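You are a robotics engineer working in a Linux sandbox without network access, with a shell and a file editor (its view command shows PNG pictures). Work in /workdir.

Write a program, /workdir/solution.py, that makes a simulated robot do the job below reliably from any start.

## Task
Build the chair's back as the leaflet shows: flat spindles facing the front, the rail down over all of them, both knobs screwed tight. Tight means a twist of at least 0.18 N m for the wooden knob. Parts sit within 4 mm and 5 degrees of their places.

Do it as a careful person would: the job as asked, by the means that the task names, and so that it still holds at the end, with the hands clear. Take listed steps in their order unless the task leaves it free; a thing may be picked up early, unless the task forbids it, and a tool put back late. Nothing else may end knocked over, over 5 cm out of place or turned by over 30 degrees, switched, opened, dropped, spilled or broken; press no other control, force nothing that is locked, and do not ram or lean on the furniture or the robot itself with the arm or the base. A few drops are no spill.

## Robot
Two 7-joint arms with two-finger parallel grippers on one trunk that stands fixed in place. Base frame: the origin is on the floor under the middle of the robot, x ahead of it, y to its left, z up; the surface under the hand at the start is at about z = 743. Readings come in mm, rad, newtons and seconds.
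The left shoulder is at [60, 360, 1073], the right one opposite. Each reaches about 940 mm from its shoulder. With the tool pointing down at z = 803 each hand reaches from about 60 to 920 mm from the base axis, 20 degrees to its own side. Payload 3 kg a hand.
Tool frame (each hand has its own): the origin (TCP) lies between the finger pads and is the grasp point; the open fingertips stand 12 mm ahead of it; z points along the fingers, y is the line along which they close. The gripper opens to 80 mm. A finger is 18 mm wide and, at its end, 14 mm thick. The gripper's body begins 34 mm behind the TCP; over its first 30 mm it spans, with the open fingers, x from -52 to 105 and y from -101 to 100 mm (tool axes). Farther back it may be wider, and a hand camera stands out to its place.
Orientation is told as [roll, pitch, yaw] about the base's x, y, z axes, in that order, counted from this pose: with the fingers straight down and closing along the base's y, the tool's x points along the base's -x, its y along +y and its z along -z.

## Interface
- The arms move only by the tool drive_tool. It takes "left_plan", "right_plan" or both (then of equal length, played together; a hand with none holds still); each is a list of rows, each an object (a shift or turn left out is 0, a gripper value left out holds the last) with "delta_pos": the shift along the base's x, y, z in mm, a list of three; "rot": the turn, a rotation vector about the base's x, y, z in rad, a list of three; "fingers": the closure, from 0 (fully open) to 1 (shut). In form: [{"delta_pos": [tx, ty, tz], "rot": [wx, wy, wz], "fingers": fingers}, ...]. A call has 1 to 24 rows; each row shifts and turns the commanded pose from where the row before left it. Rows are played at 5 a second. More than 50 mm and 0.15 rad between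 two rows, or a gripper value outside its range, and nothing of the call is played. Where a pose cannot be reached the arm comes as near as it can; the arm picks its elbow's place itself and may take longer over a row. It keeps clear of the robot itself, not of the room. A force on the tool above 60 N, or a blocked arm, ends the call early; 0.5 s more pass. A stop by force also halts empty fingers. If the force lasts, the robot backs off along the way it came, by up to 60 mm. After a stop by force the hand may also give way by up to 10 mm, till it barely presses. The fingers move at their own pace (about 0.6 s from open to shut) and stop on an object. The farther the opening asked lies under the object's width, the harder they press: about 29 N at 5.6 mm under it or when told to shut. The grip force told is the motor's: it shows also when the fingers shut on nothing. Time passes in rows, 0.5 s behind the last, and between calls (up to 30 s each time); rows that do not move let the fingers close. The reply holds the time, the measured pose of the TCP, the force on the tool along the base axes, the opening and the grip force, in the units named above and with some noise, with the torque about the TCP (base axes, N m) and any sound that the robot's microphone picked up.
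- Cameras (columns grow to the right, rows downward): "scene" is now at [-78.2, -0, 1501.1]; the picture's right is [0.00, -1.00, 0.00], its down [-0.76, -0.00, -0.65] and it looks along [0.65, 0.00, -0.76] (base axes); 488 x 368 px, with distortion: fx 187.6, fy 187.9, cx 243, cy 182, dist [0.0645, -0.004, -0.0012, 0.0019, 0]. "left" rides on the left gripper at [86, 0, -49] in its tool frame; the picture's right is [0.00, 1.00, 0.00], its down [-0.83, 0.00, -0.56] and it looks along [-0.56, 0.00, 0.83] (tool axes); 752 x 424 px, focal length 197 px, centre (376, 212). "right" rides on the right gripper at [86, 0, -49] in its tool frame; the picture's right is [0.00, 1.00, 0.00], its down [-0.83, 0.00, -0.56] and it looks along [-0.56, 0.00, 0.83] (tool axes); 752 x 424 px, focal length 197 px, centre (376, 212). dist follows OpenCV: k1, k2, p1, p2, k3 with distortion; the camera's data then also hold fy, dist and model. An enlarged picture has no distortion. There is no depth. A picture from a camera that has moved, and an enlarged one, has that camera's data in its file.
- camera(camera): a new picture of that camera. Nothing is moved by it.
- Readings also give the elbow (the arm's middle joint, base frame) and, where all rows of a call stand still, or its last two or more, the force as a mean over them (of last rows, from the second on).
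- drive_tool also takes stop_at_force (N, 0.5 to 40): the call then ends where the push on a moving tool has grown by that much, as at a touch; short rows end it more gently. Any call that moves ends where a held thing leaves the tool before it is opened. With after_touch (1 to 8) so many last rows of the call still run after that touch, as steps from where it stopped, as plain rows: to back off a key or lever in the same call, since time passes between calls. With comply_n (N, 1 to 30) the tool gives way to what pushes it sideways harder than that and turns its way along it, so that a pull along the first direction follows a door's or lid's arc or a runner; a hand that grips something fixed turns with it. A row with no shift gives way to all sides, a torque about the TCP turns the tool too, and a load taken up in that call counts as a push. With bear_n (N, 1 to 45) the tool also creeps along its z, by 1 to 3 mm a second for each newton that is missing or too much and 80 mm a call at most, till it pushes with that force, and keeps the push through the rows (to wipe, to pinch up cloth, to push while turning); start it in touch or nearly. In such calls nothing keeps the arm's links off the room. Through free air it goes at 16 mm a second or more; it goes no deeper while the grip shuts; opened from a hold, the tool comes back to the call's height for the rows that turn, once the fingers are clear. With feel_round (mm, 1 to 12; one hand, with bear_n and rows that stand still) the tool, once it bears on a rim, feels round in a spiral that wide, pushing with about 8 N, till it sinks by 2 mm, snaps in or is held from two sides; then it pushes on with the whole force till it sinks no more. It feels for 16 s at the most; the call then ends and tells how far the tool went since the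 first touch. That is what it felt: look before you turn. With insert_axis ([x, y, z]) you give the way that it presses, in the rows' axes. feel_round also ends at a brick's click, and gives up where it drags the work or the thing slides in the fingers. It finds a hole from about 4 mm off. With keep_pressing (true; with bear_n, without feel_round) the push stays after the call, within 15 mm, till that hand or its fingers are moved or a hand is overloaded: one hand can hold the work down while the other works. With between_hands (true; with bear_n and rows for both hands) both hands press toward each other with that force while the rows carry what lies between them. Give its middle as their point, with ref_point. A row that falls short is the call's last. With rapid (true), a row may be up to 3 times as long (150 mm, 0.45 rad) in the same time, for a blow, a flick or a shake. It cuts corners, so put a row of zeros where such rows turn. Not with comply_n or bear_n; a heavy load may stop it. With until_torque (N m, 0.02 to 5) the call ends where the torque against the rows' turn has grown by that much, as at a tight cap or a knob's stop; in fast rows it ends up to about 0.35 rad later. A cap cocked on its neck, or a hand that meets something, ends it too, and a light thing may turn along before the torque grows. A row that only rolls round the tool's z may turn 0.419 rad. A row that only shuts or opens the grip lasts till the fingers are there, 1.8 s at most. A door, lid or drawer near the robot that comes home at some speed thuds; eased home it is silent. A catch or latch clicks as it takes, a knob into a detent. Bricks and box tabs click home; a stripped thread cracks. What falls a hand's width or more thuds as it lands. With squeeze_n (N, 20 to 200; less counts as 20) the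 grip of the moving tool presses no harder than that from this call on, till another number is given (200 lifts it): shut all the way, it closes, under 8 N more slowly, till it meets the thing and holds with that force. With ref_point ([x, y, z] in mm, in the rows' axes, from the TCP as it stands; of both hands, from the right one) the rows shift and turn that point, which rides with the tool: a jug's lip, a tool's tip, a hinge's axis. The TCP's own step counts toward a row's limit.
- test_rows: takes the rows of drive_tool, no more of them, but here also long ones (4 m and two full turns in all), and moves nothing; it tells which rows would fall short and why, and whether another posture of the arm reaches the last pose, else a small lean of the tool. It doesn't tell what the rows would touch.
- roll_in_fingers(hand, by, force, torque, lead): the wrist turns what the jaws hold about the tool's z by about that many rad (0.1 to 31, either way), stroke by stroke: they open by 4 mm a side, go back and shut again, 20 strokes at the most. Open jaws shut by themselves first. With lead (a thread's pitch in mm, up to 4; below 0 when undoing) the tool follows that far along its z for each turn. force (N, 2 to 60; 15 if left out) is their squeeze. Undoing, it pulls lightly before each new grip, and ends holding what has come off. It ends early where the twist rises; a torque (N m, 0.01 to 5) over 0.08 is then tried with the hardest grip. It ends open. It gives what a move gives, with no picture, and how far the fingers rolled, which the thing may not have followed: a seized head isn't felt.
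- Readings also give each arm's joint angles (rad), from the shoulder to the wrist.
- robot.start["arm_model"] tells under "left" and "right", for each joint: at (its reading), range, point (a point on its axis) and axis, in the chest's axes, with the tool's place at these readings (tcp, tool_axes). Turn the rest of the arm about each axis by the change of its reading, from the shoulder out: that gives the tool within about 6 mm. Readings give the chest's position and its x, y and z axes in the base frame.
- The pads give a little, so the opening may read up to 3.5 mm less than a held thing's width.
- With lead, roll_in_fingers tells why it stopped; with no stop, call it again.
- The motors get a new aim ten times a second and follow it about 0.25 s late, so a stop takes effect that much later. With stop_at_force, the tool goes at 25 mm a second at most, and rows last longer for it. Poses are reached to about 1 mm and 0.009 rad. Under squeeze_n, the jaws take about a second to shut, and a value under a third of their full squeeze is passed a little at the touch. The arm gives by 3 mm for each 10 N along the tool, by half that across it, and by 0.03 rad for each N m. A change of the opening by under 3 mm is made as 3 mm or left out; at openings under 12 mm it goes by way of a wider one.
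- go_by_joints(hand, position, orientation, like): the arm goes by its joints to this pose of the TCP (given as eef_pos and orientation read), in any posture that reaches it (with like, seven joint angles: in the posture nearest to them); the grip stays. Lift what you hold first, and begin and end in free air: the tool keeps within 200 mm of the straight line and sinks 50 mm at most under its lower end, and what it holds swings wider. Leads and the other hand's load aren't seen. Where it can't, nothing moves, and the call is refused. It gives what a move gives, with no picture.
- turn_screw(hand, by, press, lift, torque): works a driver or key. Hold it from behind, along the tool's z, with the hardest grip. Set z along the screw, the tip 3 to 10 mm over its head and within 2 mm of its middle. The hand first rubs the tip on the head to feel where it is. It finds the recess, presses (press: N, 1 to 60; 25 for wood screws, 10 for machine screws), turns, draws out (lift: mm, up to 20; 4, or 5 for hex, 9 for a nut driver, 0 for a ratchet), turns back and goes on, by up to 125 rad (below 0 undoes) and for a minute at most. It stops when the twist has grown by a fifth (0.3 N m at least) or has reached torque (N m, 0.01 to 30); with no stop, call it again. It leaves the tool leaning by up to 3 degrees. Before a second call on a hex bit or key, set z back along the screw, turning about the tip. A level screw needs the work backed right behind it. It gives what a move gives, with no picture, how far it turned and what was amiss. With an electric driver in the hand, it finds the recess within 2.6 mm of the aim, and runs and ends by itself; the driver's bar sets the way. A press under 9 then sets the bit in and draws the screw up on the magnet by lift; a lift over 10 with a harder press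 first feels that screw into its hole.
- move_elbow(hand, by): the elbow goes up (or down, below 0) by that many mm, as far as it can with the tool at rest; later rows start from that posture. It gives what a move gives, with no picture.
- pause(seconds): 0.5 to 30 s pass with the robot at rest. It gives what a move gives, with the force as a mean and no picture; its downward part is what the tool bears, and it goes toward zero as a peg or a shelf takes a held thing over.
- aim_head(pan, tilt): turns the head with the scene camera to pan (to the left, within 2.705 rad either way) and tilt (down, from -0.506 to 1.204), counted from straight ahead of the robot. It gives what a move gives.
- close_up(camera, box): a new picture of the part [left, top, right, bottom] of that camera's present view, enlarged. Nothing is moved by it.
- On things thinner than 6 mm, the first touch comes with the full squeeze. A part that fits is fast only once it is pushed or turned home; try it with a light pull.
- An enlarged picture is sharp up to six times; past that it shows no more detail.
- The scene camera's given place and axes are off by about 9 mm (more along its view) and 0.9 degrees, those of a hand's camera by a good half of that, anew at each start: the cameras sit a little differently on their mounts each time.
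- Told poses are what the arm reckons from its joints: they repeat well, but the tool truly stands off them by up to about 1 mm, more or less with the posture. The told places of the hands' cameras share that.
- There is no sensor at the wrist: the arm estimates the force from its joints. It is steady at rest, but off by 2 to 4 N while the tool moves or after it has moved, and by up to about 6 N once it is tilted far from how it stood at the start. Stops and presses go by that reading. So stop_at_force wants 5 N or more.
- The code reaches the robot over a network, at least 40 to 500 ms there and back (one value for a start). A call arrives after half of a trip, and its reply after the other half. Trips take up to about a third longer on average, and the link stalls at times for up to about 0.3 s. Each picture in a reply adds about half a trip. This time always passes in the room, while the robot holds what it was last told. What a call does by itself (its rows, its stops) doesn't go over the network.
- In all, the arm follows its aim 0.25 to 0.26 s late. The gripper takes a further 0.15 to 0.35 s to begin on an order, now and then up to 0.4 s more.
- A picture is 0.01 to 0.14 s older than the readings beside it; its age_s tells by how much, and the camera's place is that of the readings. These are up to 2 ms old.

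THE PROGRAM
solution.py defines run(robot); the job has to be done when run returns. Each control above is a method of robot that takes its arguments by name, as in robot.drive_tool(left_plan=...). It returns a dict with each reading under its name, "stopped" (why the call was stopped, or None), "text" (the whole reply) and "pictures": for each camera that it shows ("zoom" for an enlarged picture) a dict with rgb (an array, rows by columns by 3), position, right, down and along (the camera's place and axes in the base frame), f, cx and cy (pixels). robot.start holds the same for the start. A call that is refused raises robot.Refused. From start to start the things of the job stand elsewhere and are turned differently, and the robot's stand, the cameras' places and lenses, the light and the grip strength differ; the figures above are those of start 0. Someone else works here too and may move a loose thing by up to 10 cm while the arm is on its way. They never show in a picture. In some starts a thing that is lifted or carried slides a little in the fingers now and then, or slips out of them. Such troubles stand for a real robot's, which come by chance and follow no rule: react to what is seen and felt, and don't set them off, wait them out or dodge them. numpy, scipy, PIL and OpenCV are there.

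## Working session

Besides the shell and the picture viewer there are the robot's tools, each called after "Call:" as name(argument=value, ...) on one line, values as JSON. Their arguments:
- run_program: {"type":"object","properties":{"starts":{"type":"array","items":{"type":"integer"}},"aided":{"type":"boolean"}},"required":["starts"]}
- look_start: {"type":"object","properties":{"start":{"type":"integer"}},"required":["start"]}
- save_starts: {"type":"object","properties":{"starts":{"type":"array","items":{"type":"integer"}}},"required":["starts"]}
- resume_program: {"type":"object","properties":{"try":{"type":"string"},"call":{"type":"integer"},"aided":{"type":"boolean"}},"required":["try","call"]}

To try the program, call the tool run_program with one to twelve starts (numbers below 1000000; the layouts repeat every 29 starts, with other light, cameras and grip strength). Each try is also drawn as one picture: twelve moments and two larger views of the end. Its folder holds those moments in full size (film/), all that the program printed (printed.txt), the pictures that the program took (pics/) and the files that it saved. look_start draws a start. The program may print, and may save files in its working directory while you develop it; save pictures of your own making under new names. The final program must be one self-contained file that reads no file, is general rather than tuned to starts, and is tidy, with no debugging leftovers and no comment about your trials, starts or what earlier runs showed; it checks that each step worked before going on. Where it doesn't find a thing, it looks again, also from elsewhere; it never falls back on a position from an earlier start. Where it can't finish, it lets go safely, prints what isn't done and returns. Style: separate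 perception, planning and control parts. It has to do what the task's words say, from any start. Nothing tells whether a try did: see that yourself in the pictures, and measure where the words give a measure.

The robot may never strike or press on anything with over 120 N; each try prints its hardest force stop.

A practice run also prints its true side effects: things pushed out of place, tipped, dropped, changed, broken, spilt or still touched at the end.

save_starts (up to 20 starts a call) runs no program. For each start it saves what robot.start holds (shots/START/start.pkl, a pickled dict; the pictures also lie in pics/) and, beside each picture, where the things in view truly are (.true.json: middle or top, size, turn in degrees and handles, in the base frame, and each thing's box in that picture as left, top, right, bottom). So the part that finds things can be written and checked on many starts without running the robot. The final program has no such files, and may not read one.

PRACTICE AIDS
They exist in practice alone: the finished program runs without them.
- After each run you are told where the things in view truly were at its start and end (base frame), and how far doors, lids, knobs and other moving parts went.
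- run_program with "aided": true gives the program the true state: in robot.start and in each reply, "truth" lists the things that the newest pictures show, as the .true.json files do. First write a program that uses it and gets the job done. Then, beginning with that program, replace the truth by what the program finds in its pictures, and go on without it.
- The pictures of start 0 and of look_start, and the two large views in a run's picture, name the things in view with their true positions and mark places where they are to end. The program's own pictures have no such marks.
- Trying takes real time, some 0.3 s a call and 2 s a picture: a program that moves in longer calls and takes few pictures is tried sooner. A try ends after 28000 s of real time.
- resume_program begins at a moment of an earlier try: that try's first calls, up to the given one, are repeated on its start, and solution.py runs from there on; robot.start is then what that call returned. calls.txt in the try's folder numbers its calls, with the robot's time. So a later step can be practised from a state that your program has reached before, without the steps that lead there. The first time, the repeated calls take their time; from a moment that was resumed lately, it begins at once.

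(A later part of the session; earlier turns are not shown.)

View /workdir/view/a.png

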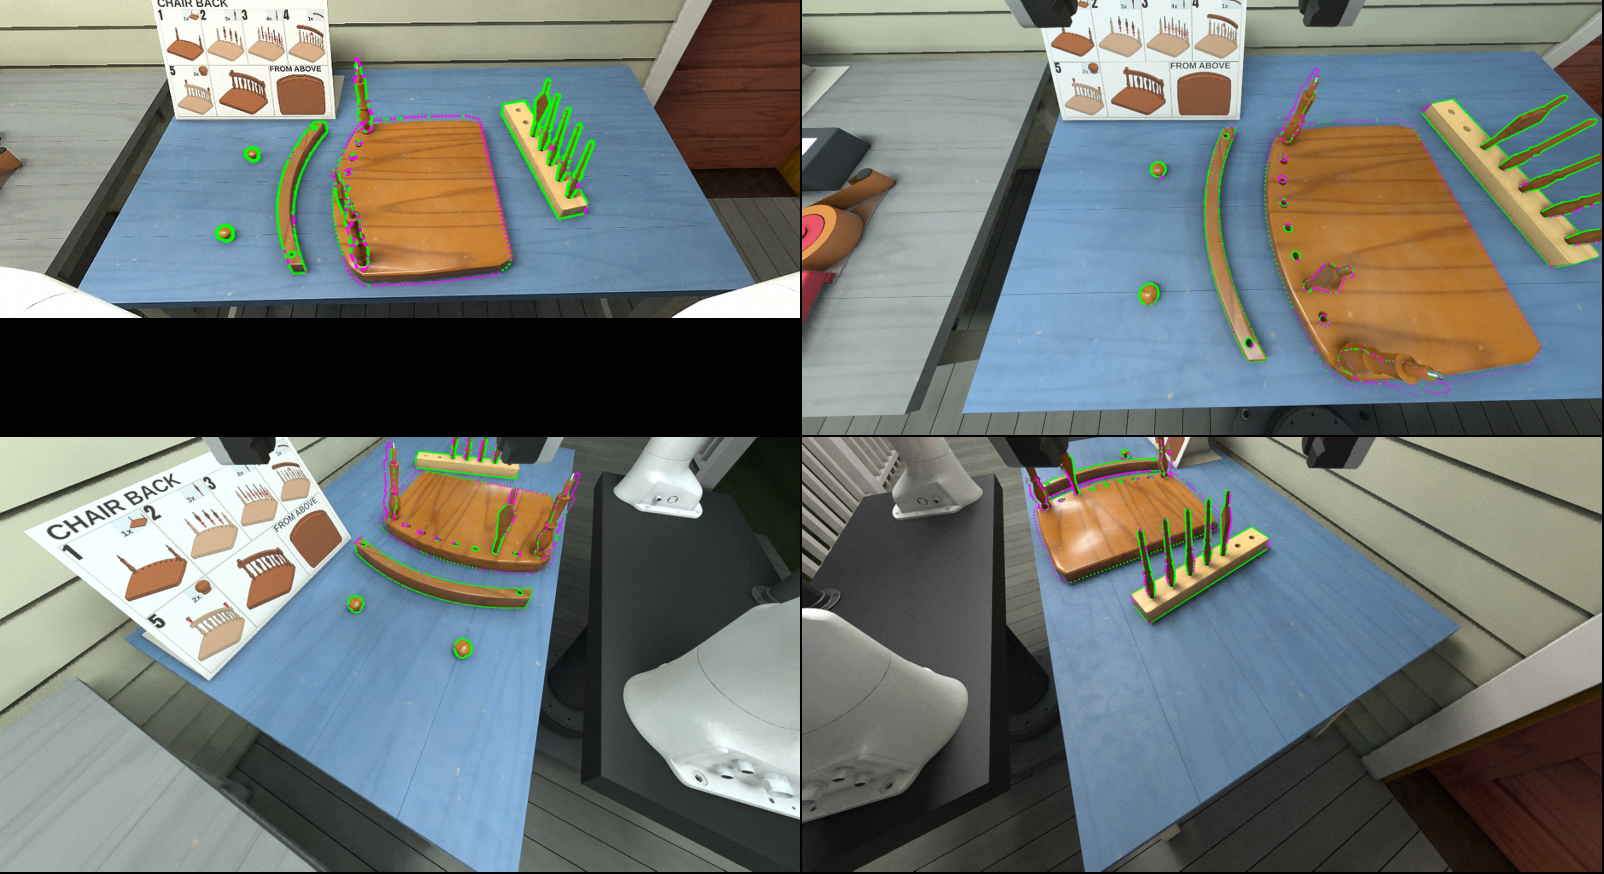

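```bash
cd /workdir && wc -l src/*.py && cat src/a_geometry.py src/b_shapes.py
```

```text
  116 src/a_geometry.py
  198 src/b_shapes.py
   98 src/c1_view.py
  210 src/c2_fit.py
  165 src/c3_survey.py
  107 src/c4_eyes.py
   83 src/d1_kin.py
  140 src/d2_route.py
  109 src/d3_world.py
  237 src/d4_plan.py
  132 src/e1_rig.py
  145 src/e2_hands.py
  118 src/f_job.py
 1858 total
"""Builds the back of a chair: three flat and four round spindles, the top rail and two knobs.

The file has five parts: geometry and the shapes of the things, perception, planning,
control, and the job itself. Lengths are in mm, angles in rad, poses are 4 x 4 matrices.
"""
import heapq
import itertools
from dataclasses import dataclass, field, replace
from functools import cached_property, partial

import cv2
import numpy as np
from scipy import ndimage
from scipy.optimize import least_squares
from scipy.spatial.transform import Rotation

# ======================================================================================
# Geometry
# ======================================================================================

EX, EY, EZ = np.eye(3)
HANDS = ("left", "right")
SIDE = {"left": 1.0, "right": -1.0}
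OTHER = {"left": "right", "right": "left"}


def skew(v):
    return np.array([[0.0, -v[2], v[1]], [v[2], 0.0, -v[0]], [-v[1], v[0], 0.0]])


def unit(v):
    v = np.asarray(v, float)
    return v / np.maximum(np.linalg.norm(v, axis=-1, keepdims=True), 1e-9)


def wrap(angle, period=2 * np.pi):
    return (angle + period / 2) % period - period / 2


def shift(*offset):
    """A pure translation, given as one vector or as three numbers."""
    pose = np.eye(4)
    pose[:3, 3] = np.ravel(offset)
    return pose


def turn(rotvec):
    """A pure rotation, given as a rotation vector."""
    pose = np.eye(4)
    pose[:3, :3] = cv2.Rodrigues(np.array(rotvec, float))[0]
    return pose


def rotvec_of(pose):
    return Rotation.from_matrix(pose[:3, :3]).as_rotvec()


def inverse(pose):
    out = np.eye(4)
    out[:3, :3] = pose[:3, :3].T
    out[:3, 3] = -pose[:3, 3] @ pose[:3, :3]
    return out


def carry(pose, points):
    """Takes points from the frame of a pose into the frame that the pose is given in."""
    return np.asarray(points, float) @ pose[:3, :3].T + pose[:3, 3]


def bearing(v):
    return float(np.arctan2(v[1], v[0]))


def swing_to(axis):
    """The shortest rotation vector that takes z to the given direction."""
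    across = np.array([-axis[1], axis[0], 0.0])
    if np.linalg.norm(across) < 1e-9:
        return np.pi * EX * (axis[2] < 0)
    return unit(across) * np.arctan2(np.linalg.norm(across), axis[2])


def yaw_and_lean(pose):
    """Splits a rotation into turn(yaw * z) @ turn(lean), with lean about a level axis."""
    lean = -swing_to(pose[2, :3])
    return bearing((pose @ turn(-lean))[:3, 0]), lean


def tilt_of(pose):
    return float(np.arccos(np.clip(pose[2, 2], -1, 1)))


def upright(position, yaw=0.0):
    return shift(position) @ turn(yaw * EZ)


def raised(pose, height):
    return shift(height * EZ) @ pose


def gap_between(a, b):
    """The distance and the angle between two poses."""
    return float(np.linalg.norm(a[:3, 3] - b[:3, 3])), float(np.linalg.norm(rotvec_of(inverse(a) @ b)))


def corners(low, high):
    return np.array(list(itertools.product(*zip(low, high))), float)


def ring(radius, height=0.0, count=24):
    angle = np.linspace(0, 2 * np.pi, count, endpoint=False)
    return np.c_[radius * np.cos(angle), radius * np.sin(angle), np.full(count, float(height))]


FINGERS_DOWN = turn(np.pi * EY)


# ======================================================================================
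# The shapes of the things
# ======================================================================================

PARTS = {"flat": 3, "round": 4, "rail": 1, "knob": 2}  # how many of each, in the leaflet's order
NAMES = {"flat": "flat spindle", "round": "round spindle", "rail": "top rail", "knob": "knob"}
SPINDLES, SPINDLE_DEPTH = ("flat", "round"), 24.0
SEAT_THICKNESS, HOLE_RADIUS = 34.0, 6.9
SHOULDER_HEIGHT, STUD_HEIGHT = 150.0, 199.0
RAIL_HEIGHT, RAIL_WIDTH = 36.0, 26.0
THREAD_PITCH, THREAD_LENGTH, KNOB_GRIP = 1.0, 6.5, 18.5
BLOCK_HEIGHT, BLOCK_DEPTH = 35.0, 25.0
TABLE_HEIGHT = 743.0  # nominal; the true height follows from the seat once it is seen
ROUND_PROFILE = [(0, 4.4), (3, 5.9), (25, 5.8), (45, 8.3), (61, 9.45), (85, 6.0), (91.8, 7.9), (100, 5.73),
                 (165, 4.52), (183, 4.55), (188.3, 2.4)]


def back_curve(x):
    """Points of the bow that holes, posts and rail follow; x runs along it, y to the rear."""
    x = np.asarray(x, float)
    return np.stack([x, -41.0 * (x / 178.0) ** 2, 0 * x], -1)


HOLES = back_curve(44.0 * np.arange(-3, 4))
POSTS = back_curve([-178.0, 178.0])
HOLE_KINDS = ("round", "flat", "round", "flat", "round", "flat", "round")
SOCKETS = {"seat": HOLES - SPINDLE_DEPTH * EZ, "block": np.outer(48.0 * np.arange(-3, 4), EX) - BLOCK_DEPTH * EZ}
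SEAT_MIDDLE = np.array([0.0, -155.0, 0.0])


@dataclass
class Shape:
    """For the cameras: bodies made of convex pieces, and hole mouths, traced every `grain` mm.
    For collisions: rounded boxes where it stands still, and balls where it is carried."""
    bodies: list
    boxes: list
    balls: np.ndarray = None
    mouths: list = field(default_factory=list)
    grain: float = 2.0

    @cached_property
    def pieces(self):
        return sum(self.bodies, [])

    @cached_property
    def points(self):
        return np.vstack(self.pieces)

    @cached_property
    def middle(self):
        return (self.points.min(0) + self.points.max(0)) / 2


def turned(profile, at=(0.0, 0.0, 0.0)):
    """The convex pieces of a turned part, from its (height, radius) profile."""
    return [np.vstack([ring(r0, z0), ring(r1, z1)]) + at
            for (z0, r0), (z1, r1) in zip(profile, profile[1:]) if z1 > z0]


def box(low, high, radius=0.0, frame=np.eye(4)):
    low, high = np.array(low, float), np.array(high, float)
    return frame @ shift((low + high) / 2), (high - low) / 2 - radius, radius


def box_corners(frame, half, radius):
    return carry(frame, corners(-half - radius, half + radius))


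def moved_boxes(pose, boxes):
    return [(pose @ frame, half, radius) for frame, half, radius in boxes]


def rod(radius, foot, top, at=(0.0, 0.0, 0.0)):
    return box((-radius, -radius, foot), (radius, radius, top), 0.8 * min(radius, (top - foot) / 2), shift(at))


def ball_grid(xs, ys, zs, radius):
    return np.array([(*centre, radius) for centre in itertools.product(xs, ys, zs)], float)


def round_spindle_shape():
    heights = np.arange(5.0, 186, 7.5)
    balls = np.c_[0 * heights, 0 * heights, heights, np.interp(heights, *np.array(ROUND_PROFILE).T)]
    return Shape([turned(ROUND_PROFILE)], [rod(9.3, 0, 100), rod(5.5, 100, 189)], balls)


def flat_spindle_shape():
    quarter = np.array([(4.87, 4.45, 62), (15.96, 4.45, 126.5), (3.95, 4.45, 154.3),
                        (4.15, 5.3, 62), (15.25, 5.3, 126.5), (3.25, 5.3, 153.6)])
    paddle = np.vstack([quarter * (x, y, 1) for x in (-1, 1) for y in (-1, 1)])
    pieces = turned([(0, 4.4), (3, 5.88), (64, 5.88)]) + [paddle] + turned([(152, 4.54), (183, 4.54), (188.3, 2.4)])
    balls = np.vstack([ball_grid([0], [0], np.arange(5.0, 186, 7.5), 5.5),
                       ball_grid([-10, 10], [0], [120, 128], 6), ball_grid([-5, 5], [0], [90, 105, 140], 6)])
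    return Shape([pieces], [rod(5.8, 0, 189), box((-16, -6, 75), (16, 6, 150), 5)], balls)


def seat_shape():
    x = np.linspace(-188, 188, 25)
    flank = [(205, -41), (210, -150), (209, -195), (204, -298), (188, -328)]
    outline = np.vstack([back_curve(x)[:, :2] + (0, 28.6), flank, np.array(flank) * (-1, 1)])
    bodies = [[np.vstack([np.c_[outline, np.full(len(outline), z)] for z in (0.5 - SEAT_THICKNESS, -2.0)])]]
    boxes = [box((-210, -329, -SEAT_THICKNESS), (210, -30, 0)), box((-170, -30, -SEAT_THICKNESS), (170, 5, 0)),
             box((-110, 0, -SEAT_THICKNESS), (110, 29, 0))]
    post = [(0, 12), (6, 12), (13, 8.3), (30, 14.8), (48, 16), (72, 9.5), (80, 12.5), (88, 8.8), (150, 11.8),
            (150, 5.3), (183.5, 5.3), (185, 4.3), (185, 2.9), (197, 2.9), (198.3, 1.9)]
    for at in POSTS:
        bodies.append(turned(post, at))
        boxes += [rod(16, 0, 85, at), rod(12, 85, 150, at), rod(5.5, 150, STUD_HEIGHT, at)]
    return Shape(bodies, boxes, mouths=[(at, HOLE_RADIUS) for at in HOLES], grain=3.5)


def rail_shape():
    section = [(0, y * side, z) for side in (-1, 1) for y, z in ((12, 0), (13, 1), (13, 34.5), (11.3, 36))]
    spine = back_curve(np.linspace(-199.5, 199.5, 21))
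    pieces = [np.vstack([a + section, b + section]) for a, b in zip(spine, spine[1:])]
    boxes = [box((0, -13, 0), (np.linalg.norm(b - a), 13, RAIL_HEIGHT), 0, upright(a, bearing(b - a)))
             for a, b in zip(spine[::2], spine[2::2])]
    balls = np.vstack([np.c_[back_curve(np.linspace(-188, 188, 30)) + z * EZ, np.full(30, 13.0)] for z in (13, 23)])
    return Shape([pieces], boxes, balls, [(at + RAIL_HEIGHT * EZ, 5.8) for at in POSTS], 4.0)


def knob_shape():
    profile = [(0, 11.1), (3, 10.9), (5.5, 8.9), (14.4, 15.4), (21.6, 14.2), (28.2, 5.9)]
    return Shape([turned(profile)], [rod(15.5, 0, 28)], ball_grid([0], [0], [14], 15), grain=1.0)


def block_shape():
    low, high = (-175, -30, -BLOCK_HEIGHT), (175, 30, 0)
    return Shape([[corners(low, high)]], [box(low, high)])


SHAPES = {"round": round_spindle_shape(), "flat": flat_spindle_shape(), "seat": seat_shape(),
          "rail": rail_shape(), "knob": knob_shape(), "block": block_shape()}

# The ways in which each kind can rest on a level top, as the direction in its own frame that points up.
WAYS_UP = {"seat": [EZ], "block": [EZ], "rail": [EZ, EY, -EY, -EZ],
           "knob": [EZ, unit((0, 1, 0.32)), unit((0, 1, -0.12)), unit((0, 1, -1.34)), -EZ],
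           "round": [unit((0, 1, -0.039))], "flat": [EY, unit((1, 0, 0.084))]}


def resting(kind, up, spot, yaw):
    """The pose of a thing that rests on a level top with its middle above `spot`."""
    attitude = turn(yaw * EZ) @ turn(-swing_to(up))
    middle = carry(attitude, SHAPES[kind].middle)
    return shift(np.asarray(spot) - (*middle[:2], carry(attitude, SHAPES[kind].points)[:, 2].min())) @ attitude


PALM_BALLS = np.vstack([
    ball_grid([-8, 8], np.linspace(-86, 86, 15), [-50], 16),
    ball_grid([-15, 15], np.linspace(-86, 86, 11), [-68, -92], 17),
    [(92, 0, -61, 28), (55, 0, -86, 16), (-40, -10, -58, 16), (-40, 10, -58, 16), (10, -65, -135, 32)]])
CAMERA_BOX = box((30, -25, -98), (115, 25, -35))


def finger_balls(opening):
    """Balls that cover both fingers, in the tool's frame."""
    one = np.vstack([ball_grid([-6, 0, 6], [3, 11.5], [-2, 9], 3), ball_grid([-4, 4], [13], [-11], 6),
                     ball_grid([-4, 4], [17], [-20, -30], 7)]) + (0, opening / 2, 0, 0)
    return np.vstack([one, one * (1, -1, 1, 1)])


def hand_boxes(opening):
    """The parts of the hand that can hide things from a camera, in the tool's frame."""
    out = opening / 2
    finger = [((-9.5, out - 0.5, -7), (9.5, out + 15, 13)), ((-11, out + 7, -38), (11, out + 27, -7))]
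    return [box(low, high, 0, turn(angle * EZ)) for low, high in finger for angle in (0, np.pi)] + [
        box((-31, -104, -110), (31, 104, -35))]


@dataclass(eq=False)
class Thing:
    """A thing of the job. Its state is "loose", "standing" (in some hole), "held", "fitted" or "tight";
    `base` is the thing that bears it, and `place` the number of the hole or post."""
    kind: str
    pose: np.ndarray
    state: str = "loose"
    base: object = None
    place: int = None

    @property
    def shape(self):
        return SHAPES[self.kind]

    @property
    def points(self):
        return carry(self.pose, self.shape.points)

    @property
    def middle(self):
        return carry(self.pose, self.shape.middle)

    def pieces(self):
        return [carry(self.pose, piece) for piece in self.shape.pieces]

    def boxes(self):
        return moved_boxes(self.pose, self.shape.boxes)
```

```bash
cd /workdir && cat src/c1_view.py src/c2_fit.py
```

```text
# ======================================================================================
# Perception
# ======================================================================================


class View:
    """A picture with the camera that took it. `mount` corrects the camera's told pose;
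    `blinds` are boxes around the parts of the robot that may be in the way."""

    def __init__(self, camera, told, focal, centre, rgb, mount=np.eye(4), blinds=()):
        self.camera, self.told, self.focal, self.rgb = camera, told, focal, rgb
        self.centre = np.asarray(centre, float)
        self.pose = told @ mount
        self.blinds = list(blinds)

    @property
    def eye(self):
        return self.pose[:3, 3]

    @cached_property
    def tones(self):
        """Lightness, warmth and redness as logarithms, in which contrasts do not depend on the light."""
        red, green, blue = cv2.split(np.log(cv2.GaussianBlur(self.rgb.astype(np.float32), (0, 0), 0.7) + 14))
        return cv2.merge([(red + green) / 2, red - blue, 1.5 * (red - green)])

    def depth(self, points):
        return (np.asarray(points) - self.eye) @ self.pose[:3, 2]

    def project(self, points):
        local = (np.asarray(points, float) - self.eye) @ self.pose[:3, :3]
        return self.centre + self.focal * local[..., :2] / np.maximum(local[..., 2:], 5.0)

    def contains(self, pixels, border=2.0):
        size = np.array(self.rgb.shape[1::-1])
        return np.all((pixels >= border) & (pixels <= size - 1 - border), -1)

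    def sees(self, points, boxes=()):
        """Which points are in the picture, with neither the robot nor one of the boxes before them."""
        seen = self.contains(self.project(points), 4.0) & (self.depth(points) > 15)
        boxes = self.blinds + list(boxes)
        if boxes and seen.any():
            seen[seen] = ~hidden_from(self.eye, points[seen], boxes)
        return seen

    def cover(self, solids):
        """The mask of the pixels that convex solids, given by their corners, take up."""
        mask = np.zeros(self.rgb.shape[:2], np.uint8)
        for solid in solids:
            if self.depth(solid).max() > 5:
                hull = cv2.convexHull(np.rint(np.clip(self.project(solid), -2e4, 2e4) * 16).astype(np.int32))
                cv2.fillConvexPoly(mask, hull, 1, shift=4)
        return mask


def hidden_from(eye, points, boxes):
    """Which points have one of the boxes between them and the eye."""
    frames = np.array([frame for frame, _, _ in boxes])
    halves = np.array([half + radius for _, half, radius in boxes])
    rays, centres = points - eye, frames[:, :3, 3] - eye
    n, k = np.nonzero((unit(rays) @ centres.T) ** 2 > (centres ** 2 - halves ** 2).sum(1))
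    local = np.einsum("ni,nij->jn", rays[n], frames[k, :3, :3]) + 1e-9
    middle, width = np.einsum("ki,kij->jk", centres, frames[:, :3, :3])[:, k] / local, halves[k].T / np.abs(local)
    enter, leave = np.maximum.reduce(list(middle - width)), np.minimum.reduce(list(middle + width))
    return np.bincount(n[(enter < leave) & (enter > 0) & (enter < 0.995)], minlength=len(points)) > 0


def read_at(image, pixels):
    pixels = pixels.astype(np.float32)
    return cv2.remap(image, pixels[..., 0], pixels[..., 1], cv2.INTER_LINEAR, borderMode=cv2.BORDER_REPLICATE)


def told_pose(picture):
    pose = shift(picture["position"])
    axes = np.stack([picture["right"], picture["down"], picture["along"]], 1)
    pose[:3, :3] = Rotation.from_matrix(axes).as_matrix()
    return pose


def stitch(pictures):
    """Joins enlarged pictures from one camera pose: the focal length, the centre and the picture."""
    focal = pictures[0]["f"]
    scales = [focal / picture["f"] for picture in pictures]
    centres = np.array([(picture["cx"] - 0.5, picture["cy"] - 0.5) for picture in pictures]) * np.c_[scales]
    if len(pictures) == 1:
        return focal, centres[0], pictures[0]["rgb"]
    centre = centres.max(0)
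    size = tuple(int(n) for n in centre - centres.min(0) + pictures[0]["rgb"].shape[1::-1])
    total, weight = np.zeros((*size[::-1], 3), np.float32), np.zeros((*size[::-1], 1), np.float32)
    for picture, scale, own in zip(pictures, scales, centres):
        placing = np.c_[scale * np.eye(2), centre - own]
        tile = cv2.warpAffine(picture["rgb"].astype(np.float32), placing, size)
        share = cv2.warpAffine(np.ones(picture["rgb"].shape[:2], np.float32), placing, size)[..., None]
        if (share * weight).sum() > 100:
            tile *= (total * share).sum((0, 1)) / np.maximum((tile * weight).sum((0, 1)), 1.0)
        total, weight = total + tile, weight + share
    return focal, centre, total / np.maximum(weight, 1e-3)


@dataclass
class Outline:
    """Points where a thing's edge should show in a view, with the edge's normals in the picture."""
    view: View
    points: np.ndarray
    normals: np.ndarray

    def edges(self, reach, count):
        """Offsets along the normals (pixels), and how clearly an edge of the right slant shows there (0 to 1)."""
        step = (np.zeros(len(self.points)) + reach)[:, None] / count
        offsets = step * np.arange(-count, count + 1)
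        normals, width = self.normals[:, None], np.maximum(0.6 * step, 1.0)[..., None]
        line = self.view.project(self.points)[:, None] + offsets[..., None] * normals
        a, b, c, d = (read_at(self.view.tones, line + width * (out * normals + along * normals[..., ::-1] * (1, -1)))
                      for out in (1, -1) for along in (1, -1))
        contrast = np.maximum(np.linalg.norm(a + b - c - d, axis=-1) - 0.8 * np.linalg.norm(a - b + c - d, axis=-1), 0)
        return offsets, contrast / (contrast + 0.2) * self.view.contains(line)

    def nearest_edges(self, reach):
        """The offset and the clarity of the likeliest edge within `reach` pixels of each point."""
        offsets, clarity = self.edges(reach, 20)
        best = np.argmax(clarity * np.exp(-np.linspace(-1, 1, 41) ** 2)
                         * (clarity >= ndimage.maximum_filter1d(clarity, 5, mode="constant", cval=1.0)), 1)
        rows = np.arange(len(best))
        near = np.clip(best[:, None] + np.arange(-3, 4), 0, 40)
        weight = np.maximum(clarity[rows[:, None], near] - 0.85 * clarity[rows, best][:, None], 1e-6)
        return (offsets[rows[:, None], near] * weight).sum(1) / weight.sum(1), clarity[rows, best] * (best > 0)

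    def tolerance(self):
        """How many pixels a found edge may be off a well fitted outline."""
        return 0.7 + 0.3 * self.view.focal / self.view.depth(self.points)

    def rates(self, motions):
        """How far each point goes along its normal under each of some small motions."""
        pixels = self.view.project(self.points)
        return np.stack([((self.view.project(carry(motion, self.points)) - pixels) * self.normals).sum(1)
                         for motion in motions], 1)


def along_hull(view, solid, spacing):
    """Evenly spaced points on the border of a convex solid's picture, with their outward normals."""
    order = cv2.convexHull(view.project(solid).astype(np.float32), returnPoints=False).ravel()
    loop = solid[np.r_[order, order[0]]]
    sides, depths = np.diff(view.project(loop), axis=0), view.depth(loop)
    marks = np.r_[0, np.cumsum(np.linalg.norm(sides, axis=1) * np.sqrt(depths[1:] * depths[:-1]) / view.focal)]
    at = np.arange(spacing / 2, marks[-1], spacing)
    side = np.searchsorted(marks, at) - 1
    share = ((at - marks[side]) / np.diff(marks)[side])[:, None]
    return loop[side] * (1 - share) + loop[side + 1] * share, unit(sides[side, ::-1] * (1, -1))


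def outline_of(thing, view, others=()):
    """The visible silhouette and hole mouths of a thing; None if next to nothing of it is in view."""
    parts = []
    for body in thing.shape.bodies:
        pieces = [carry(thing.pose, piece) for piece in body]
        borders = [along_hull(view, piece, thing.shape.grain * max(1, np.ptp(piece, axis=0).max() / 180))
                   for piece in pieces if view.depth(piece).min() > 8]
        if borders:
            points, normals = map(np.vstack, zip(*borders))
            outside = read_at(view.cover(pieces), (view.project(points) + 1.8 * normals)[None])[0] == 0
            parts.append((points[outside], normals[outside]))
    for centre, radius in thing.shape.mouths:
        mouth = carry(thing.pose, centre + ring(radius))
        if view.depth(mouth).min() > 8 and unit(view.eye - mouth[0]) @ thing.pose[:3, 2] > 0.25:
            parts.append(along_hull(view, mouth, 1.3))
    if not parts:
        return None
    points, normals = map(np.vstack, zip(*parts))
    seen = view.sees(points, [part for other in others if other is not thing for part in other.boxes()])
    return Outline(view, points[seen], normals[seen]) if seen.sum() >= 8 else None


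@dataclass
class Play:
    """How far a pose may be off: typical shifts along, and turns about, the axes of a frame."""
    frame: np.ndarray
    shifts: tuple
    turns: tuple

    def motion(self, amounts):
        return self.frame @ shift(amounts[:3] * self.shifts) @ turn(amounts[3:] * self.turns) @ inverse(self.frame)

    def rates(self, outlines, amounts):
        back = inverse(self.motion(amounts))
        motions = [self.motion(amounts + 0.01 * one) @ back for one in np.eye(6)]
        return 100 * np.vstack([outline.rates(motions) for outline in outlines])


@dataclass
class Fit:
    """A fitted thing, the share of its outline that the pictures bear out, and how many points that is."""
    thing: Thing
    match: float = 0.0
    count: int = 0


def importance(rates):
    """Weights, summing to one, that favour the few points which alone tell of some motion, such as a rod's ends."""
    leverage = (rates @ np.linalg.inv(rates.T @ rates + 20 * np.eye(6)) * rates).sum(1)
    weights = 1 + np.minimum(leverage / (leverage.mean() + 1e-9), 6)
    return weights / weights.sum()


def best_guess(outlines, rates, amounts, spread, rng):
    """Tries many changes of the amounts, ever more finely; gives the one that puts most points on edges."""
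    steps = 40
    reach = 2.4 * spread * np.linalg.norm(rates, axis=1) + 4
    parts = np.split(reach, np.cumsum([len(outline.points) for outline in outlines])[:-1])
    clarity = np.vstack([outline.edges(part, steps)[1] for outline, part in zip(outlines, parts)])
    tolerance = np.concatenate([outline.tolerance() for outline in outlines])
    some = np.searchsorted(np.cumsum(importance(rates / tolerance[:, None])), np.arange(0.5, 250) / 250)
    clarity = np.pad(clarity[some], ((0, 0), (1, 1))).astype(np.float32)
    slopes = (rates * steps / reach[:, None])[some].T.astype(np.float32)
    starts = np.arange(len(some)) * clarity.shape[1]
    leaders = np.zeros((1, 6))
    for width, blur, keep in ((1.0, 3.0, 60), (0.35, 2.0, 30), (0.16, 1.2, 12), (0.08, 0.8, 4), (0.04, 0.7, 1)):
        tries = np.vstack([leaders, leaders[rng.integers(len(leaders), size=600)]
                           + spread * width * rng.normal(size=(600, 6))])
        soft = ndimage.gaussian_filter1d(ndimage.maximum_filter1d(clarity, 2 * int(blur) + 1), blur, mode="constant")
        bins = np.clip(tries.astype(np.float32) @ slopes + (steps + 1.5), 0, 2 * steps + 2).astype(np.intp)
        score = soft.take(bins + starts).mean(1) - 0.003 * ((amounts + tries) ** 2).sum(1)
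        leaders = tries[np.argsort(-score)[:keep]]
    return leaders[0]


def settle(thing, views, play, others, amounts, rng):
    """One search from the given amounts of play: coarse guesses first, then robust least squares."""
    free = np.r_[play.shifts, play.turns] > 0
    amounts = amounts * free
    for spread in (1.0, 0.3, 0, 0, 0, 0, 0):
        moved = replace(thing, pose=play.motion(amounts) @ thing.pose)
        outlines = [outline for outline in (outline_of(moved, view, others) for view in views) if outline]
        if not outlines:
            return Fit(thing)
        rates = play.rates(outlines, amounts)
        tolerance = np.concatenate([outline.tolerance() for outline in outlines])
        if spread > 0:
            if spread * np.percentile(np.linalg.norm(rates, axis=1) / tolerance, 90) > 1:
                amounts = amounts + free * best_guess(outlines, rates, amounts, spread, rng)
            continue
        found = [outline.nearest_edges(3.5 * outline.tolerance()) for outline in outlines]
        offsets, clarity = map(np.concatenate, zip(*found))
        offsets, rates, change = offsets / tolerance, rates / tolerance[:, None], np.zeros(6)
        for _ in range(6):
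            weight = clarity / (1 + (offsets - rates @ change) ** 2) ** 2
            change = np.linalg.solve((rates.T * weight) @ rates + np.eye(6), (rates.T * weight) @ offsets - amounts)
        amounts = amounts + change
        if np.abs(rates @ change).max() < 0.2:
            break
    borne_out = np.clip(clarity / 0.15 - 1, 0, 1) / (1 + ((offsets - rates @ change) / 1.3) ** 4)
    match = float(borne_out @ importance(rates)) * len(rates) / (len(rates) + 8)
    return Fit(replace(thing, pose=play.motion(amounts) @ thing.pose), match, len(rates))


def fit(thing, views, play, others=(), tries=4):
    """Moves a thing within its play until its outline lies on the edges in the views."""
    rng = np.random.default_rng(0)
    others = [other for other in others if other is not thing]
    starts = [np.zeros(6)] + [sign * start for start in rng.uniform(0.5, 1.0, (tries, 6)) * rng.choice([-1, 1], (tries, 6))
                              for sign in (1, -1)]
    return best(settle(thing, views, play, others, start, rng) for start in starts[:tries])


def best(fits):
    return max(fits, key=lambda one: one.match)


class Sighting:
    """The edges that bear out a fit in one view: points of the thing, and the lines they were seen on."""

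    def __init__(self, view, fitted):
        self.view = view
        outline = outline_of(fitted.thing, view)
        tolerance = outline.tolerance()
        offsets, clarity = outline.nearest_edges(3.5 * tolerance)
        good = (clarity > 0.25) & (np.abs(offsets) < 1.5 * tolerance)
        self.points = carry(inverse(fitted.thing.pose), outline.points[good])
        self.pixels = (view.project(outline.points) + offsets[:, None] * outline.normals)[good]
        self.normals = (outline.normals / tolerance[:, None])[good]

    def misses(self, pose):
        return ((self.view.project(carry(pose, self.points)) - self.pixels) * self.normals).sum(1)


def calibrate(seat, sightings):
    """Finds the cameras' mounts from sightings of the seat.

    Corrects the seat's pose and the views; gives the mounts and the error that is left."""
    cameras = sorted({sighting.view.camera for sighting in sightings})
    spreads = np.r_[30, 30, 30, 0.2, np.tile([6, 6, 6, 0.015, 0.015, 0.015], len(cameras))]
    first_guess = seat.pose

    def adopt(amounts):
        values = amounts * spreads
        mounts = {camera: shift(own[:3]) @ turn(own[3:]) for camera, own in zip(cameras, values[4:].reshape(-1, 6))}
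        for view in (sighting.view for sighting in sightings):
            view.pose = view.told @ mounts[view.camera]
        seat.pose = first_guess @ upright(values[:3], values[3])
        return mounts

    def misses(amounts):
        adopt(amounts)
        return np.concatenate([sighting.misses(seat.pose) for sighting in sightings] + [amounts])

    rough = least_squares(misses, np.zeros(len(spreads)), ftol=1e-3)
    final = least_squares(misses, rough.x, loss="soft_l1", ftol=1e-5)
    return adopt(final.x), float(np.sqrt(np.mean(final.fun ** 2)))
```

```bash
cd /workdir && cat src/c3_survey.py src/c4_eyes.py
```

```text
class Chart:
    """A level plane over the working area, as a grid, and what the views show at each of its cells."""

    LOW, HIGH = np.array([100.0, -850.0]), np.array([1200.0, 900.0])

    def __init__(self, views, height, step, known=()):
        self.step = step
        xs, ys = (np.arange(low, high, step) for low, high in zip(self.LOW, self.HIGH))
        self.points = np.stack(np.meshgrid(xs, ys, [height], indexing="ij"), -1)[:, :, 0]
        ahead = np.all(np.abs(self.points[..., :2] - (600, 0)) < (220, 520), -1)
        self.seen, self.table, self.foreign = np.zeros((3, len(xs), len(ys)), bool)
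        for view in views:
            pixels = view.project(self.points)
            solids = [box_corners(*blind) for blind in view.blinds] + [p for thing in known for p in thing.pieces()]
            inside = view.contains(pixels) & (view.depth(self.points) > 50)
            seen = inside & (read_at(cv2.dilate(view.cover(solids), np.ones((5, 5), np.uint8)), pixels) == 0)
            if not (seen & ahead).any():
                continue
            warmth = read_at(view.tones, pixels)[..., 1]
            cold = np.percentile(warmth[seen & ahead], 20)
            self.seen |= seen
            self.table |= seen & (warmth < cold + max(0.17, -0.6 * cold))
            self.foreign |= seen & (warmth < max(cold + 0.42, 0.18))
        self.wood = self.seen & ~self.foreign

    def table_top(self):
        """The cells within the table's outer border."""
        labels, _ = ndimage.label(ndimage.binary_opening(self.table, iterations=int(15 / self.step) + 1))
        sizes = np.bincount(labels.ravel()) * self.step ** 2
        cells = np.argwhere((labels > 0) & (sizes[labels] > 150 ** 2))[:, ::-1].astype(np.int32)
        top = np.zeros(self.table.shape, np.uint8)
        if len(cells):
            cv2.fillConvexPoly(top, cv2.boxPoints(cv2.minAreaRect(cells)).astype(np.int32), 1)
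        return top > 0

    def footprint(self, thing, size):
        """The cells that a thing covers, on a square patch around the origin."""
        mask = np.zeros((2 * size + 1, 2 * size + 1), np.uint8)
        for piece in thing.pieces():
            cells = np.rint((piece[:, 1::-1] / self.step + size) * 16).astype(np.int32)
            cv2.fillConvexPoly(mask, cv2.convexHull(cells), 1, shift=4)
        return mask > 0


def spans_and_yaws(kind, up, step):
    """How far a resting thing reaches from its middle, how high it is, and the yaws worth trying."""
    points = carry(resting(kind, up, np.zeros(3), 0.0), np.vstack(SHAPES[kind].bodies[0]))
    radius = np.linalg.norm(points[:, :2], axis=1).max()
    if kind == "knob" and abs(up[2]) > 0.99:
        return radius, points[:, 2].max(), [0.0]
    return radius, points[:, 2].max(), np.arange(0, np.pi if kind == "block" else 2 * np.pi, 2 * step / radius)


def peaks(scores, count, distance):
    """The indices (yaw, row, column) of the best scores that differ clearly in place or yaw."""
    found = []
    for _ in range(count):
        k, i, j = np.unravel_index(np.argmax(scores), scores.shape)
        if scores[k, i, j] <= 0:
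            break
        found.append((k, i, j))
        alike = np.arange(k - len(scores) // 8, k + len(scores) // 8 + 1) % len(scores)
        scores[alike, max(0, i - distance):i + distance + 1, max(0, j - distance):j + distance + 1] = 0
    return found


def guesses_on_table(kind, up, views, table, known):
    """Poses at which a kind of thing would cover wood-coloured cells with bare table around them."""
    step = {"seat": 10.0, "block": 6.0, "rail": 5.0}.get(kind, 3.0)
    radius, height, yaws = spans_and_yaws(kind, up, step)
    chart = Chart(views, table + 0.6 * height, step, known)
    gap = 0.4 * height + step
    size = int((radius + gap) / step) + 4
    within = np.pad(np.where(chart.wood, 1, -1.0 * chart.seen), size).astype(np.float32)
    around = np.pad(np.where(chart.table, 1, 0.5 - chart.seen), size).astype(np.float32)
    scores = []
    for yaw in yaws:
        body = chart.footprint(Thing(kind, resting(kind, up, np.zeros(3), yaw)), size)
        border = np.abs(ndimage.distance_transform_edt(~body) - gap / step - 1.5) < 1.5
        wooden, free = (cv2.matchTemplate(values, (mask / mask.sum()).astype(np.float32), cv2.TM_CCORR)
                        for values, mask in ((within, body), (around, border)))
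        scores.append((wooden + free - 0.8) * (wooden > 0.25))
    return [resting(kind, up, (*chart.points[i, j, :2], table), yaws[k])
            for k, i, j in peaks(np.array(scores), 4, int(max(20, radius / 3) / step))]


def play_of(thing, slack):
    """The ways in which a thing that is not held may differ from its pose, if that is off by about `slack` mm."""
    if thing.kind in SPINDLES and thing.state != "loose":
        return Play(thing.pose @ shift(12 * EZ), (slack, slack, 0.8), (0.02, 0.02, 0.2 * (thing.kind == "flat")))
    if thing.kind == "rail" and tilt_of(thing.pose) < 0.2:
        return Play(thing.pose, (2.5 * slack, slack, 0.6), (0, 0, slack / 150))
    length = np.ptp(thing.shape.points, axis=0).max()
    spins = thing.kind != "knob" or 0.2 < tilt_of(thing.pose) < 3
    return Play(shift(thing.middle), (slack, slack, 0.6), (0, 0, spins * 1.6 * slack / length))


def play_in_hand(thing, tool, slack):
    """The ways in which a thing may have slid between the fingers."""
    frame = shift(tool[:3, 3])
    sideways = unit(np.cross(tool[:3, 1], thing.pose[:3, 2] + 0.1 * tool[:3, 2]))
    frame[:3, :3] = np.c_[sideways, tool[:3, 1], np.cross(sideways, tool[:3, 1])]
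    turns = {"knob": (0.03, 0.02 * slack, 0), "rail": (0.01, 0.008 * slack, 0.005 * slack)}
    return Play(frame, (slack, 0.4, slack), turns.get(thing.kind, (0.012, 0.015 * slack, 0.06 * (thing.kind == "flat"))))


def refit(thing, views, others, slacks=(2.5, 8.0)):
    """A thing near where it is thought to be. A spindle in a hole may have any yaw, and either kind until fitted."""
    guesses = [thing]
    if thing.kind in SPINDLES and thing.state == "standing":
        guesses = [replace(thing, kind="round")] + [replace(thing, kind="flat", pose=thing.pose @ turn(yaw * EZ))
                                                    for yaw in np.arange(-2, 4) * np.pi / 6]
    fits = []
    for slack in slacks:
        fits += [fit(guess, views, play_of(guess, slack), others, 1 if len(guesses) > 1 else 3) for guess in guesses]
        if best(fits).match > 0.7:
            break
    return best(fits)


def find(kind, views, table, known):
    """The thing of a kind that lies on the table and is none of the known ones; None if there is none."""
    fits = []
    for up in WAYS_UP[kind]:
        guesses = [Thing(kind, pose) for pose in guesses_on_table(kind, up, views, table, known)]
        fits += [fit(guess, views, play_of(guess, 5.0), known, 3) for guess in guesses]
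        if fits and best(fits).match > 0.8 and kind != "flat":
            break
    return best(fits).thing if fits and best(fits).match > 0.55 else None


def find_seat(views, table):
    """The seat, roughly, in views whose cameras need not be calibrated; None if it does not show."""
    guesses = [Thing("seat", pose) for pose in guesses_on_table("seat", EZ, views, table, [])]
    fits = [fit(guess, views[:1], Play(guess.pose @ shift(SEAT_MIDDLE), (12, 12, 8), (0.01, 0.01, 0.06)), tries=3)
            for guess in guesses]
    if not fits or best(fits).match < 0.5:
        return None
    pose = best(fits).thing.pose
    return Thing("seat", upright(pose[:3, 3], bearing(pose[:3, 0])))


def find_standing(base, views, known):
    """The spindles that stand in the holes of the seat or the block, other than the known ones."""
    taken = [thing.place for thing in known if thing.base is base and thing.kind in SPINDLES]
    guesses = [Thing("round", base.pose @ shift(foot), "standing", base, place)
               for place, foot in enumerate(SOCKETS[base.kind]) if place not in taken]
    fits = [refit(guess, views, known, [1.0]) for guess in guesses]
    return [found.thing for found in fits if found.match > 0.55]


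def find_clutter(views, table, known):
    """Boxes over whatever else stands on the table, such as the leaflet; they are lower near its border."""
    chart = Chart(views, table, 10.0, known)
    taken = ndimage.binary_opening(chart.table_top() & chart.seen & ~chart.table, np.ones((7, 7)))
    inland = ndimage.distance_transform_edt(~chart.table) * chart.step
    boxes = []
    for inset, height in ((0, 70), (25, 150), (55, 280)):
        labels, _ = ndimage.label((taken & (inland > inset))[:, ::3], [[0, 1, 0]] * 3)
        for rows, columns in ndimage.find_objects(labels):
            first, last = chart.points[[rows.start, rows.stop - 1], 3 * columns.start]
            boxes.append(box(first - (2, 15, 0), last + (2, 15, height)))
    return boxes


class Eyes:
    """Takes pictures from where the cameras are, and keeps the world true to them."""

    WORK_AREA = corners((260, -640, TABLE_HEIGHT), (980, 700, TABLE_HEIGHT + 150))

    def __init__(self, rig, world):
        self.rig, self.world = rig, world

    def overview(self, cameras):
        """Wide views of the table, in which what the hands hold does not count."""
        views = [self.rig.photograph_box(name, (100, 0), (652, 300), 4) if name in HANDS
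                 else self.rig.photograph(name, self.WORK_AREA, 0, 2) for name in cameras]
        for view, thing in itertools.product(views, self.world.things):
            view.blinds += thing.boxes() * (thing.state == "held")
        return views

    def calibrate(self, seat, views):
        """Finds how the cameras sit on their mounts, and with that the seat; tells whether the views agree."""
        fits = [(view, fit(seat, [view], Play(seat.pose, (12, 12, 8), (0.012, 0.012, 0.03)))) for view in views]
        sightings = [Sighting(view, found) for view, found in fits if found.match > 0.45]
        cameras = [sighting.view.camera for sighting in sightings]
        if min(map(cameras.count, HANDS)) < 3 or "scene" not in cameras:
            return False
        mounts, error = calibrate(seat, sightings)
        if error > 1.3:
            return False
        self.rig.mounts.update(mounts)
        self.world.seat, self.world.things = seat, [seat]
        return True

    def take_stock(self, views):
        """Finds all things anew in some overviews; tells whether the seat is among them."""
        world, seat = self.world, self.world.seat
        found = refit(seat, views, ())
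        if found.match < 0.55:
            rough = find_seat(views, world.table) or seat
            found = refit(replace(rough, pose=raised(rough.pose, seat.pose[2, 3] - rough.pose[2, 3])), views, ())
        if found.match < 0.45:
            return False
        world.move(seat, found.thing.pose)
        world.things = [thing for thing in world.things if thing is seat or thing.state == "held"
                        or thing.base is seat and self.is_there(thing, views)]
        for kind in ["block"] + world.missing()[::-1]:
            if kind == "block" or kind in world.missing():
                world.things += filter(None, [find(kind, views, world.table, world.things)])
            for base in (world.every("block") + [seat]) * (kind == "block"):
                world.things += find_standing(base, views, world.things)
        world.clutter = find_clutter(views, world.table, world.things)
        return True

    def is_there(self, thing, views):
        """Whether a thing shows where it was left, or is too hidden to tell."""
        found = fit(thing, views, play_of(thing, 1.5), self.world.things, 1)
        return found.match > 0.45 or found.count < 30

    def locate(self, thing, views):
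        """Corrects the pose of a thing that is near where it is thought to be; tells whether it is."""
        found = refit(thing, views, [other for other in self.world.things if other is not thing])
        if found.match > 0.55:
            thing.kind = found.thing.kind
            self.world.move(thing, found.thing.pose)
        return found.match > 0.55

    def look_at(self, arm, thing):
        """Locates a thing, and the block if it stands in that, with the camera of the hand above it."""
        views = [self.rig.photograph(arm.name, thing.points, 15, 2)]
        if thing.base and thing.base.kind == "block" and not self.locate(thing.base, views):
            return False
        return self.locate(thing, views)

    def side_views(self, cameras, points):
        """Views from further off, each shifted so that the seat shows in it where the world has it."""
        seat, views = self.world.seat, []
        for name in cameras:
            view = self.rig.photograph(name, np.vstack([points, carry(seat.pose, POSTS)]), 25)
            play = Play(seat.pose @ shift(100 * EZ), (1.5, 1.5, 1.5), (0.003, 0.003, 0.004))
            found = fit(seat, [view], play, self.world.things, 1)
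            if found.match > 0.45:
                view.pose = seat.pose @ inverse(found.thing.pose) @ view.pose
                views.append(view)
        return views

    def locate_in_hand(self, arm, views):
        """Corrects how a hand holds its thing; tells whether the thing shows."""
        thing, fits = arm.held, []
        for slack in (2.0, 7.0):
            fits.append(fit(thing, views, play_in_hand(thing, arm.pose, slack), self.world.things))
            if best(fits).match > 0.75:
                break
        if best(fits).match > 0.5:
            arm.hold(thing, replace(arm.grasp, grip=inverse(arm.pose) @ best(fits).thing.pose))
        return best(fits).match > 0.5

    def line_up(self, arm, target):
        """Locates a held thing and the base that it hovers over; tells whether both show."""
        thing = arm.held
        points = np.vstack([thing.points, carry(target.pose, thing.shape.points)])
        if thing.kind == "knob":
            points = np.vstack([points, carry(target.base.pose, target.local[:3, 3] * (1, 1, 0))])
        views = [self.rig.photograph(arm.name, points, 20, 2)]
        if not self.locate(target.base, views):
            return False
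        if thing.kind == "rail":
            views += self.side_views((OTHER[arm.name], "scene"), points)
        return self.locate_in_hand(arm, views)
```

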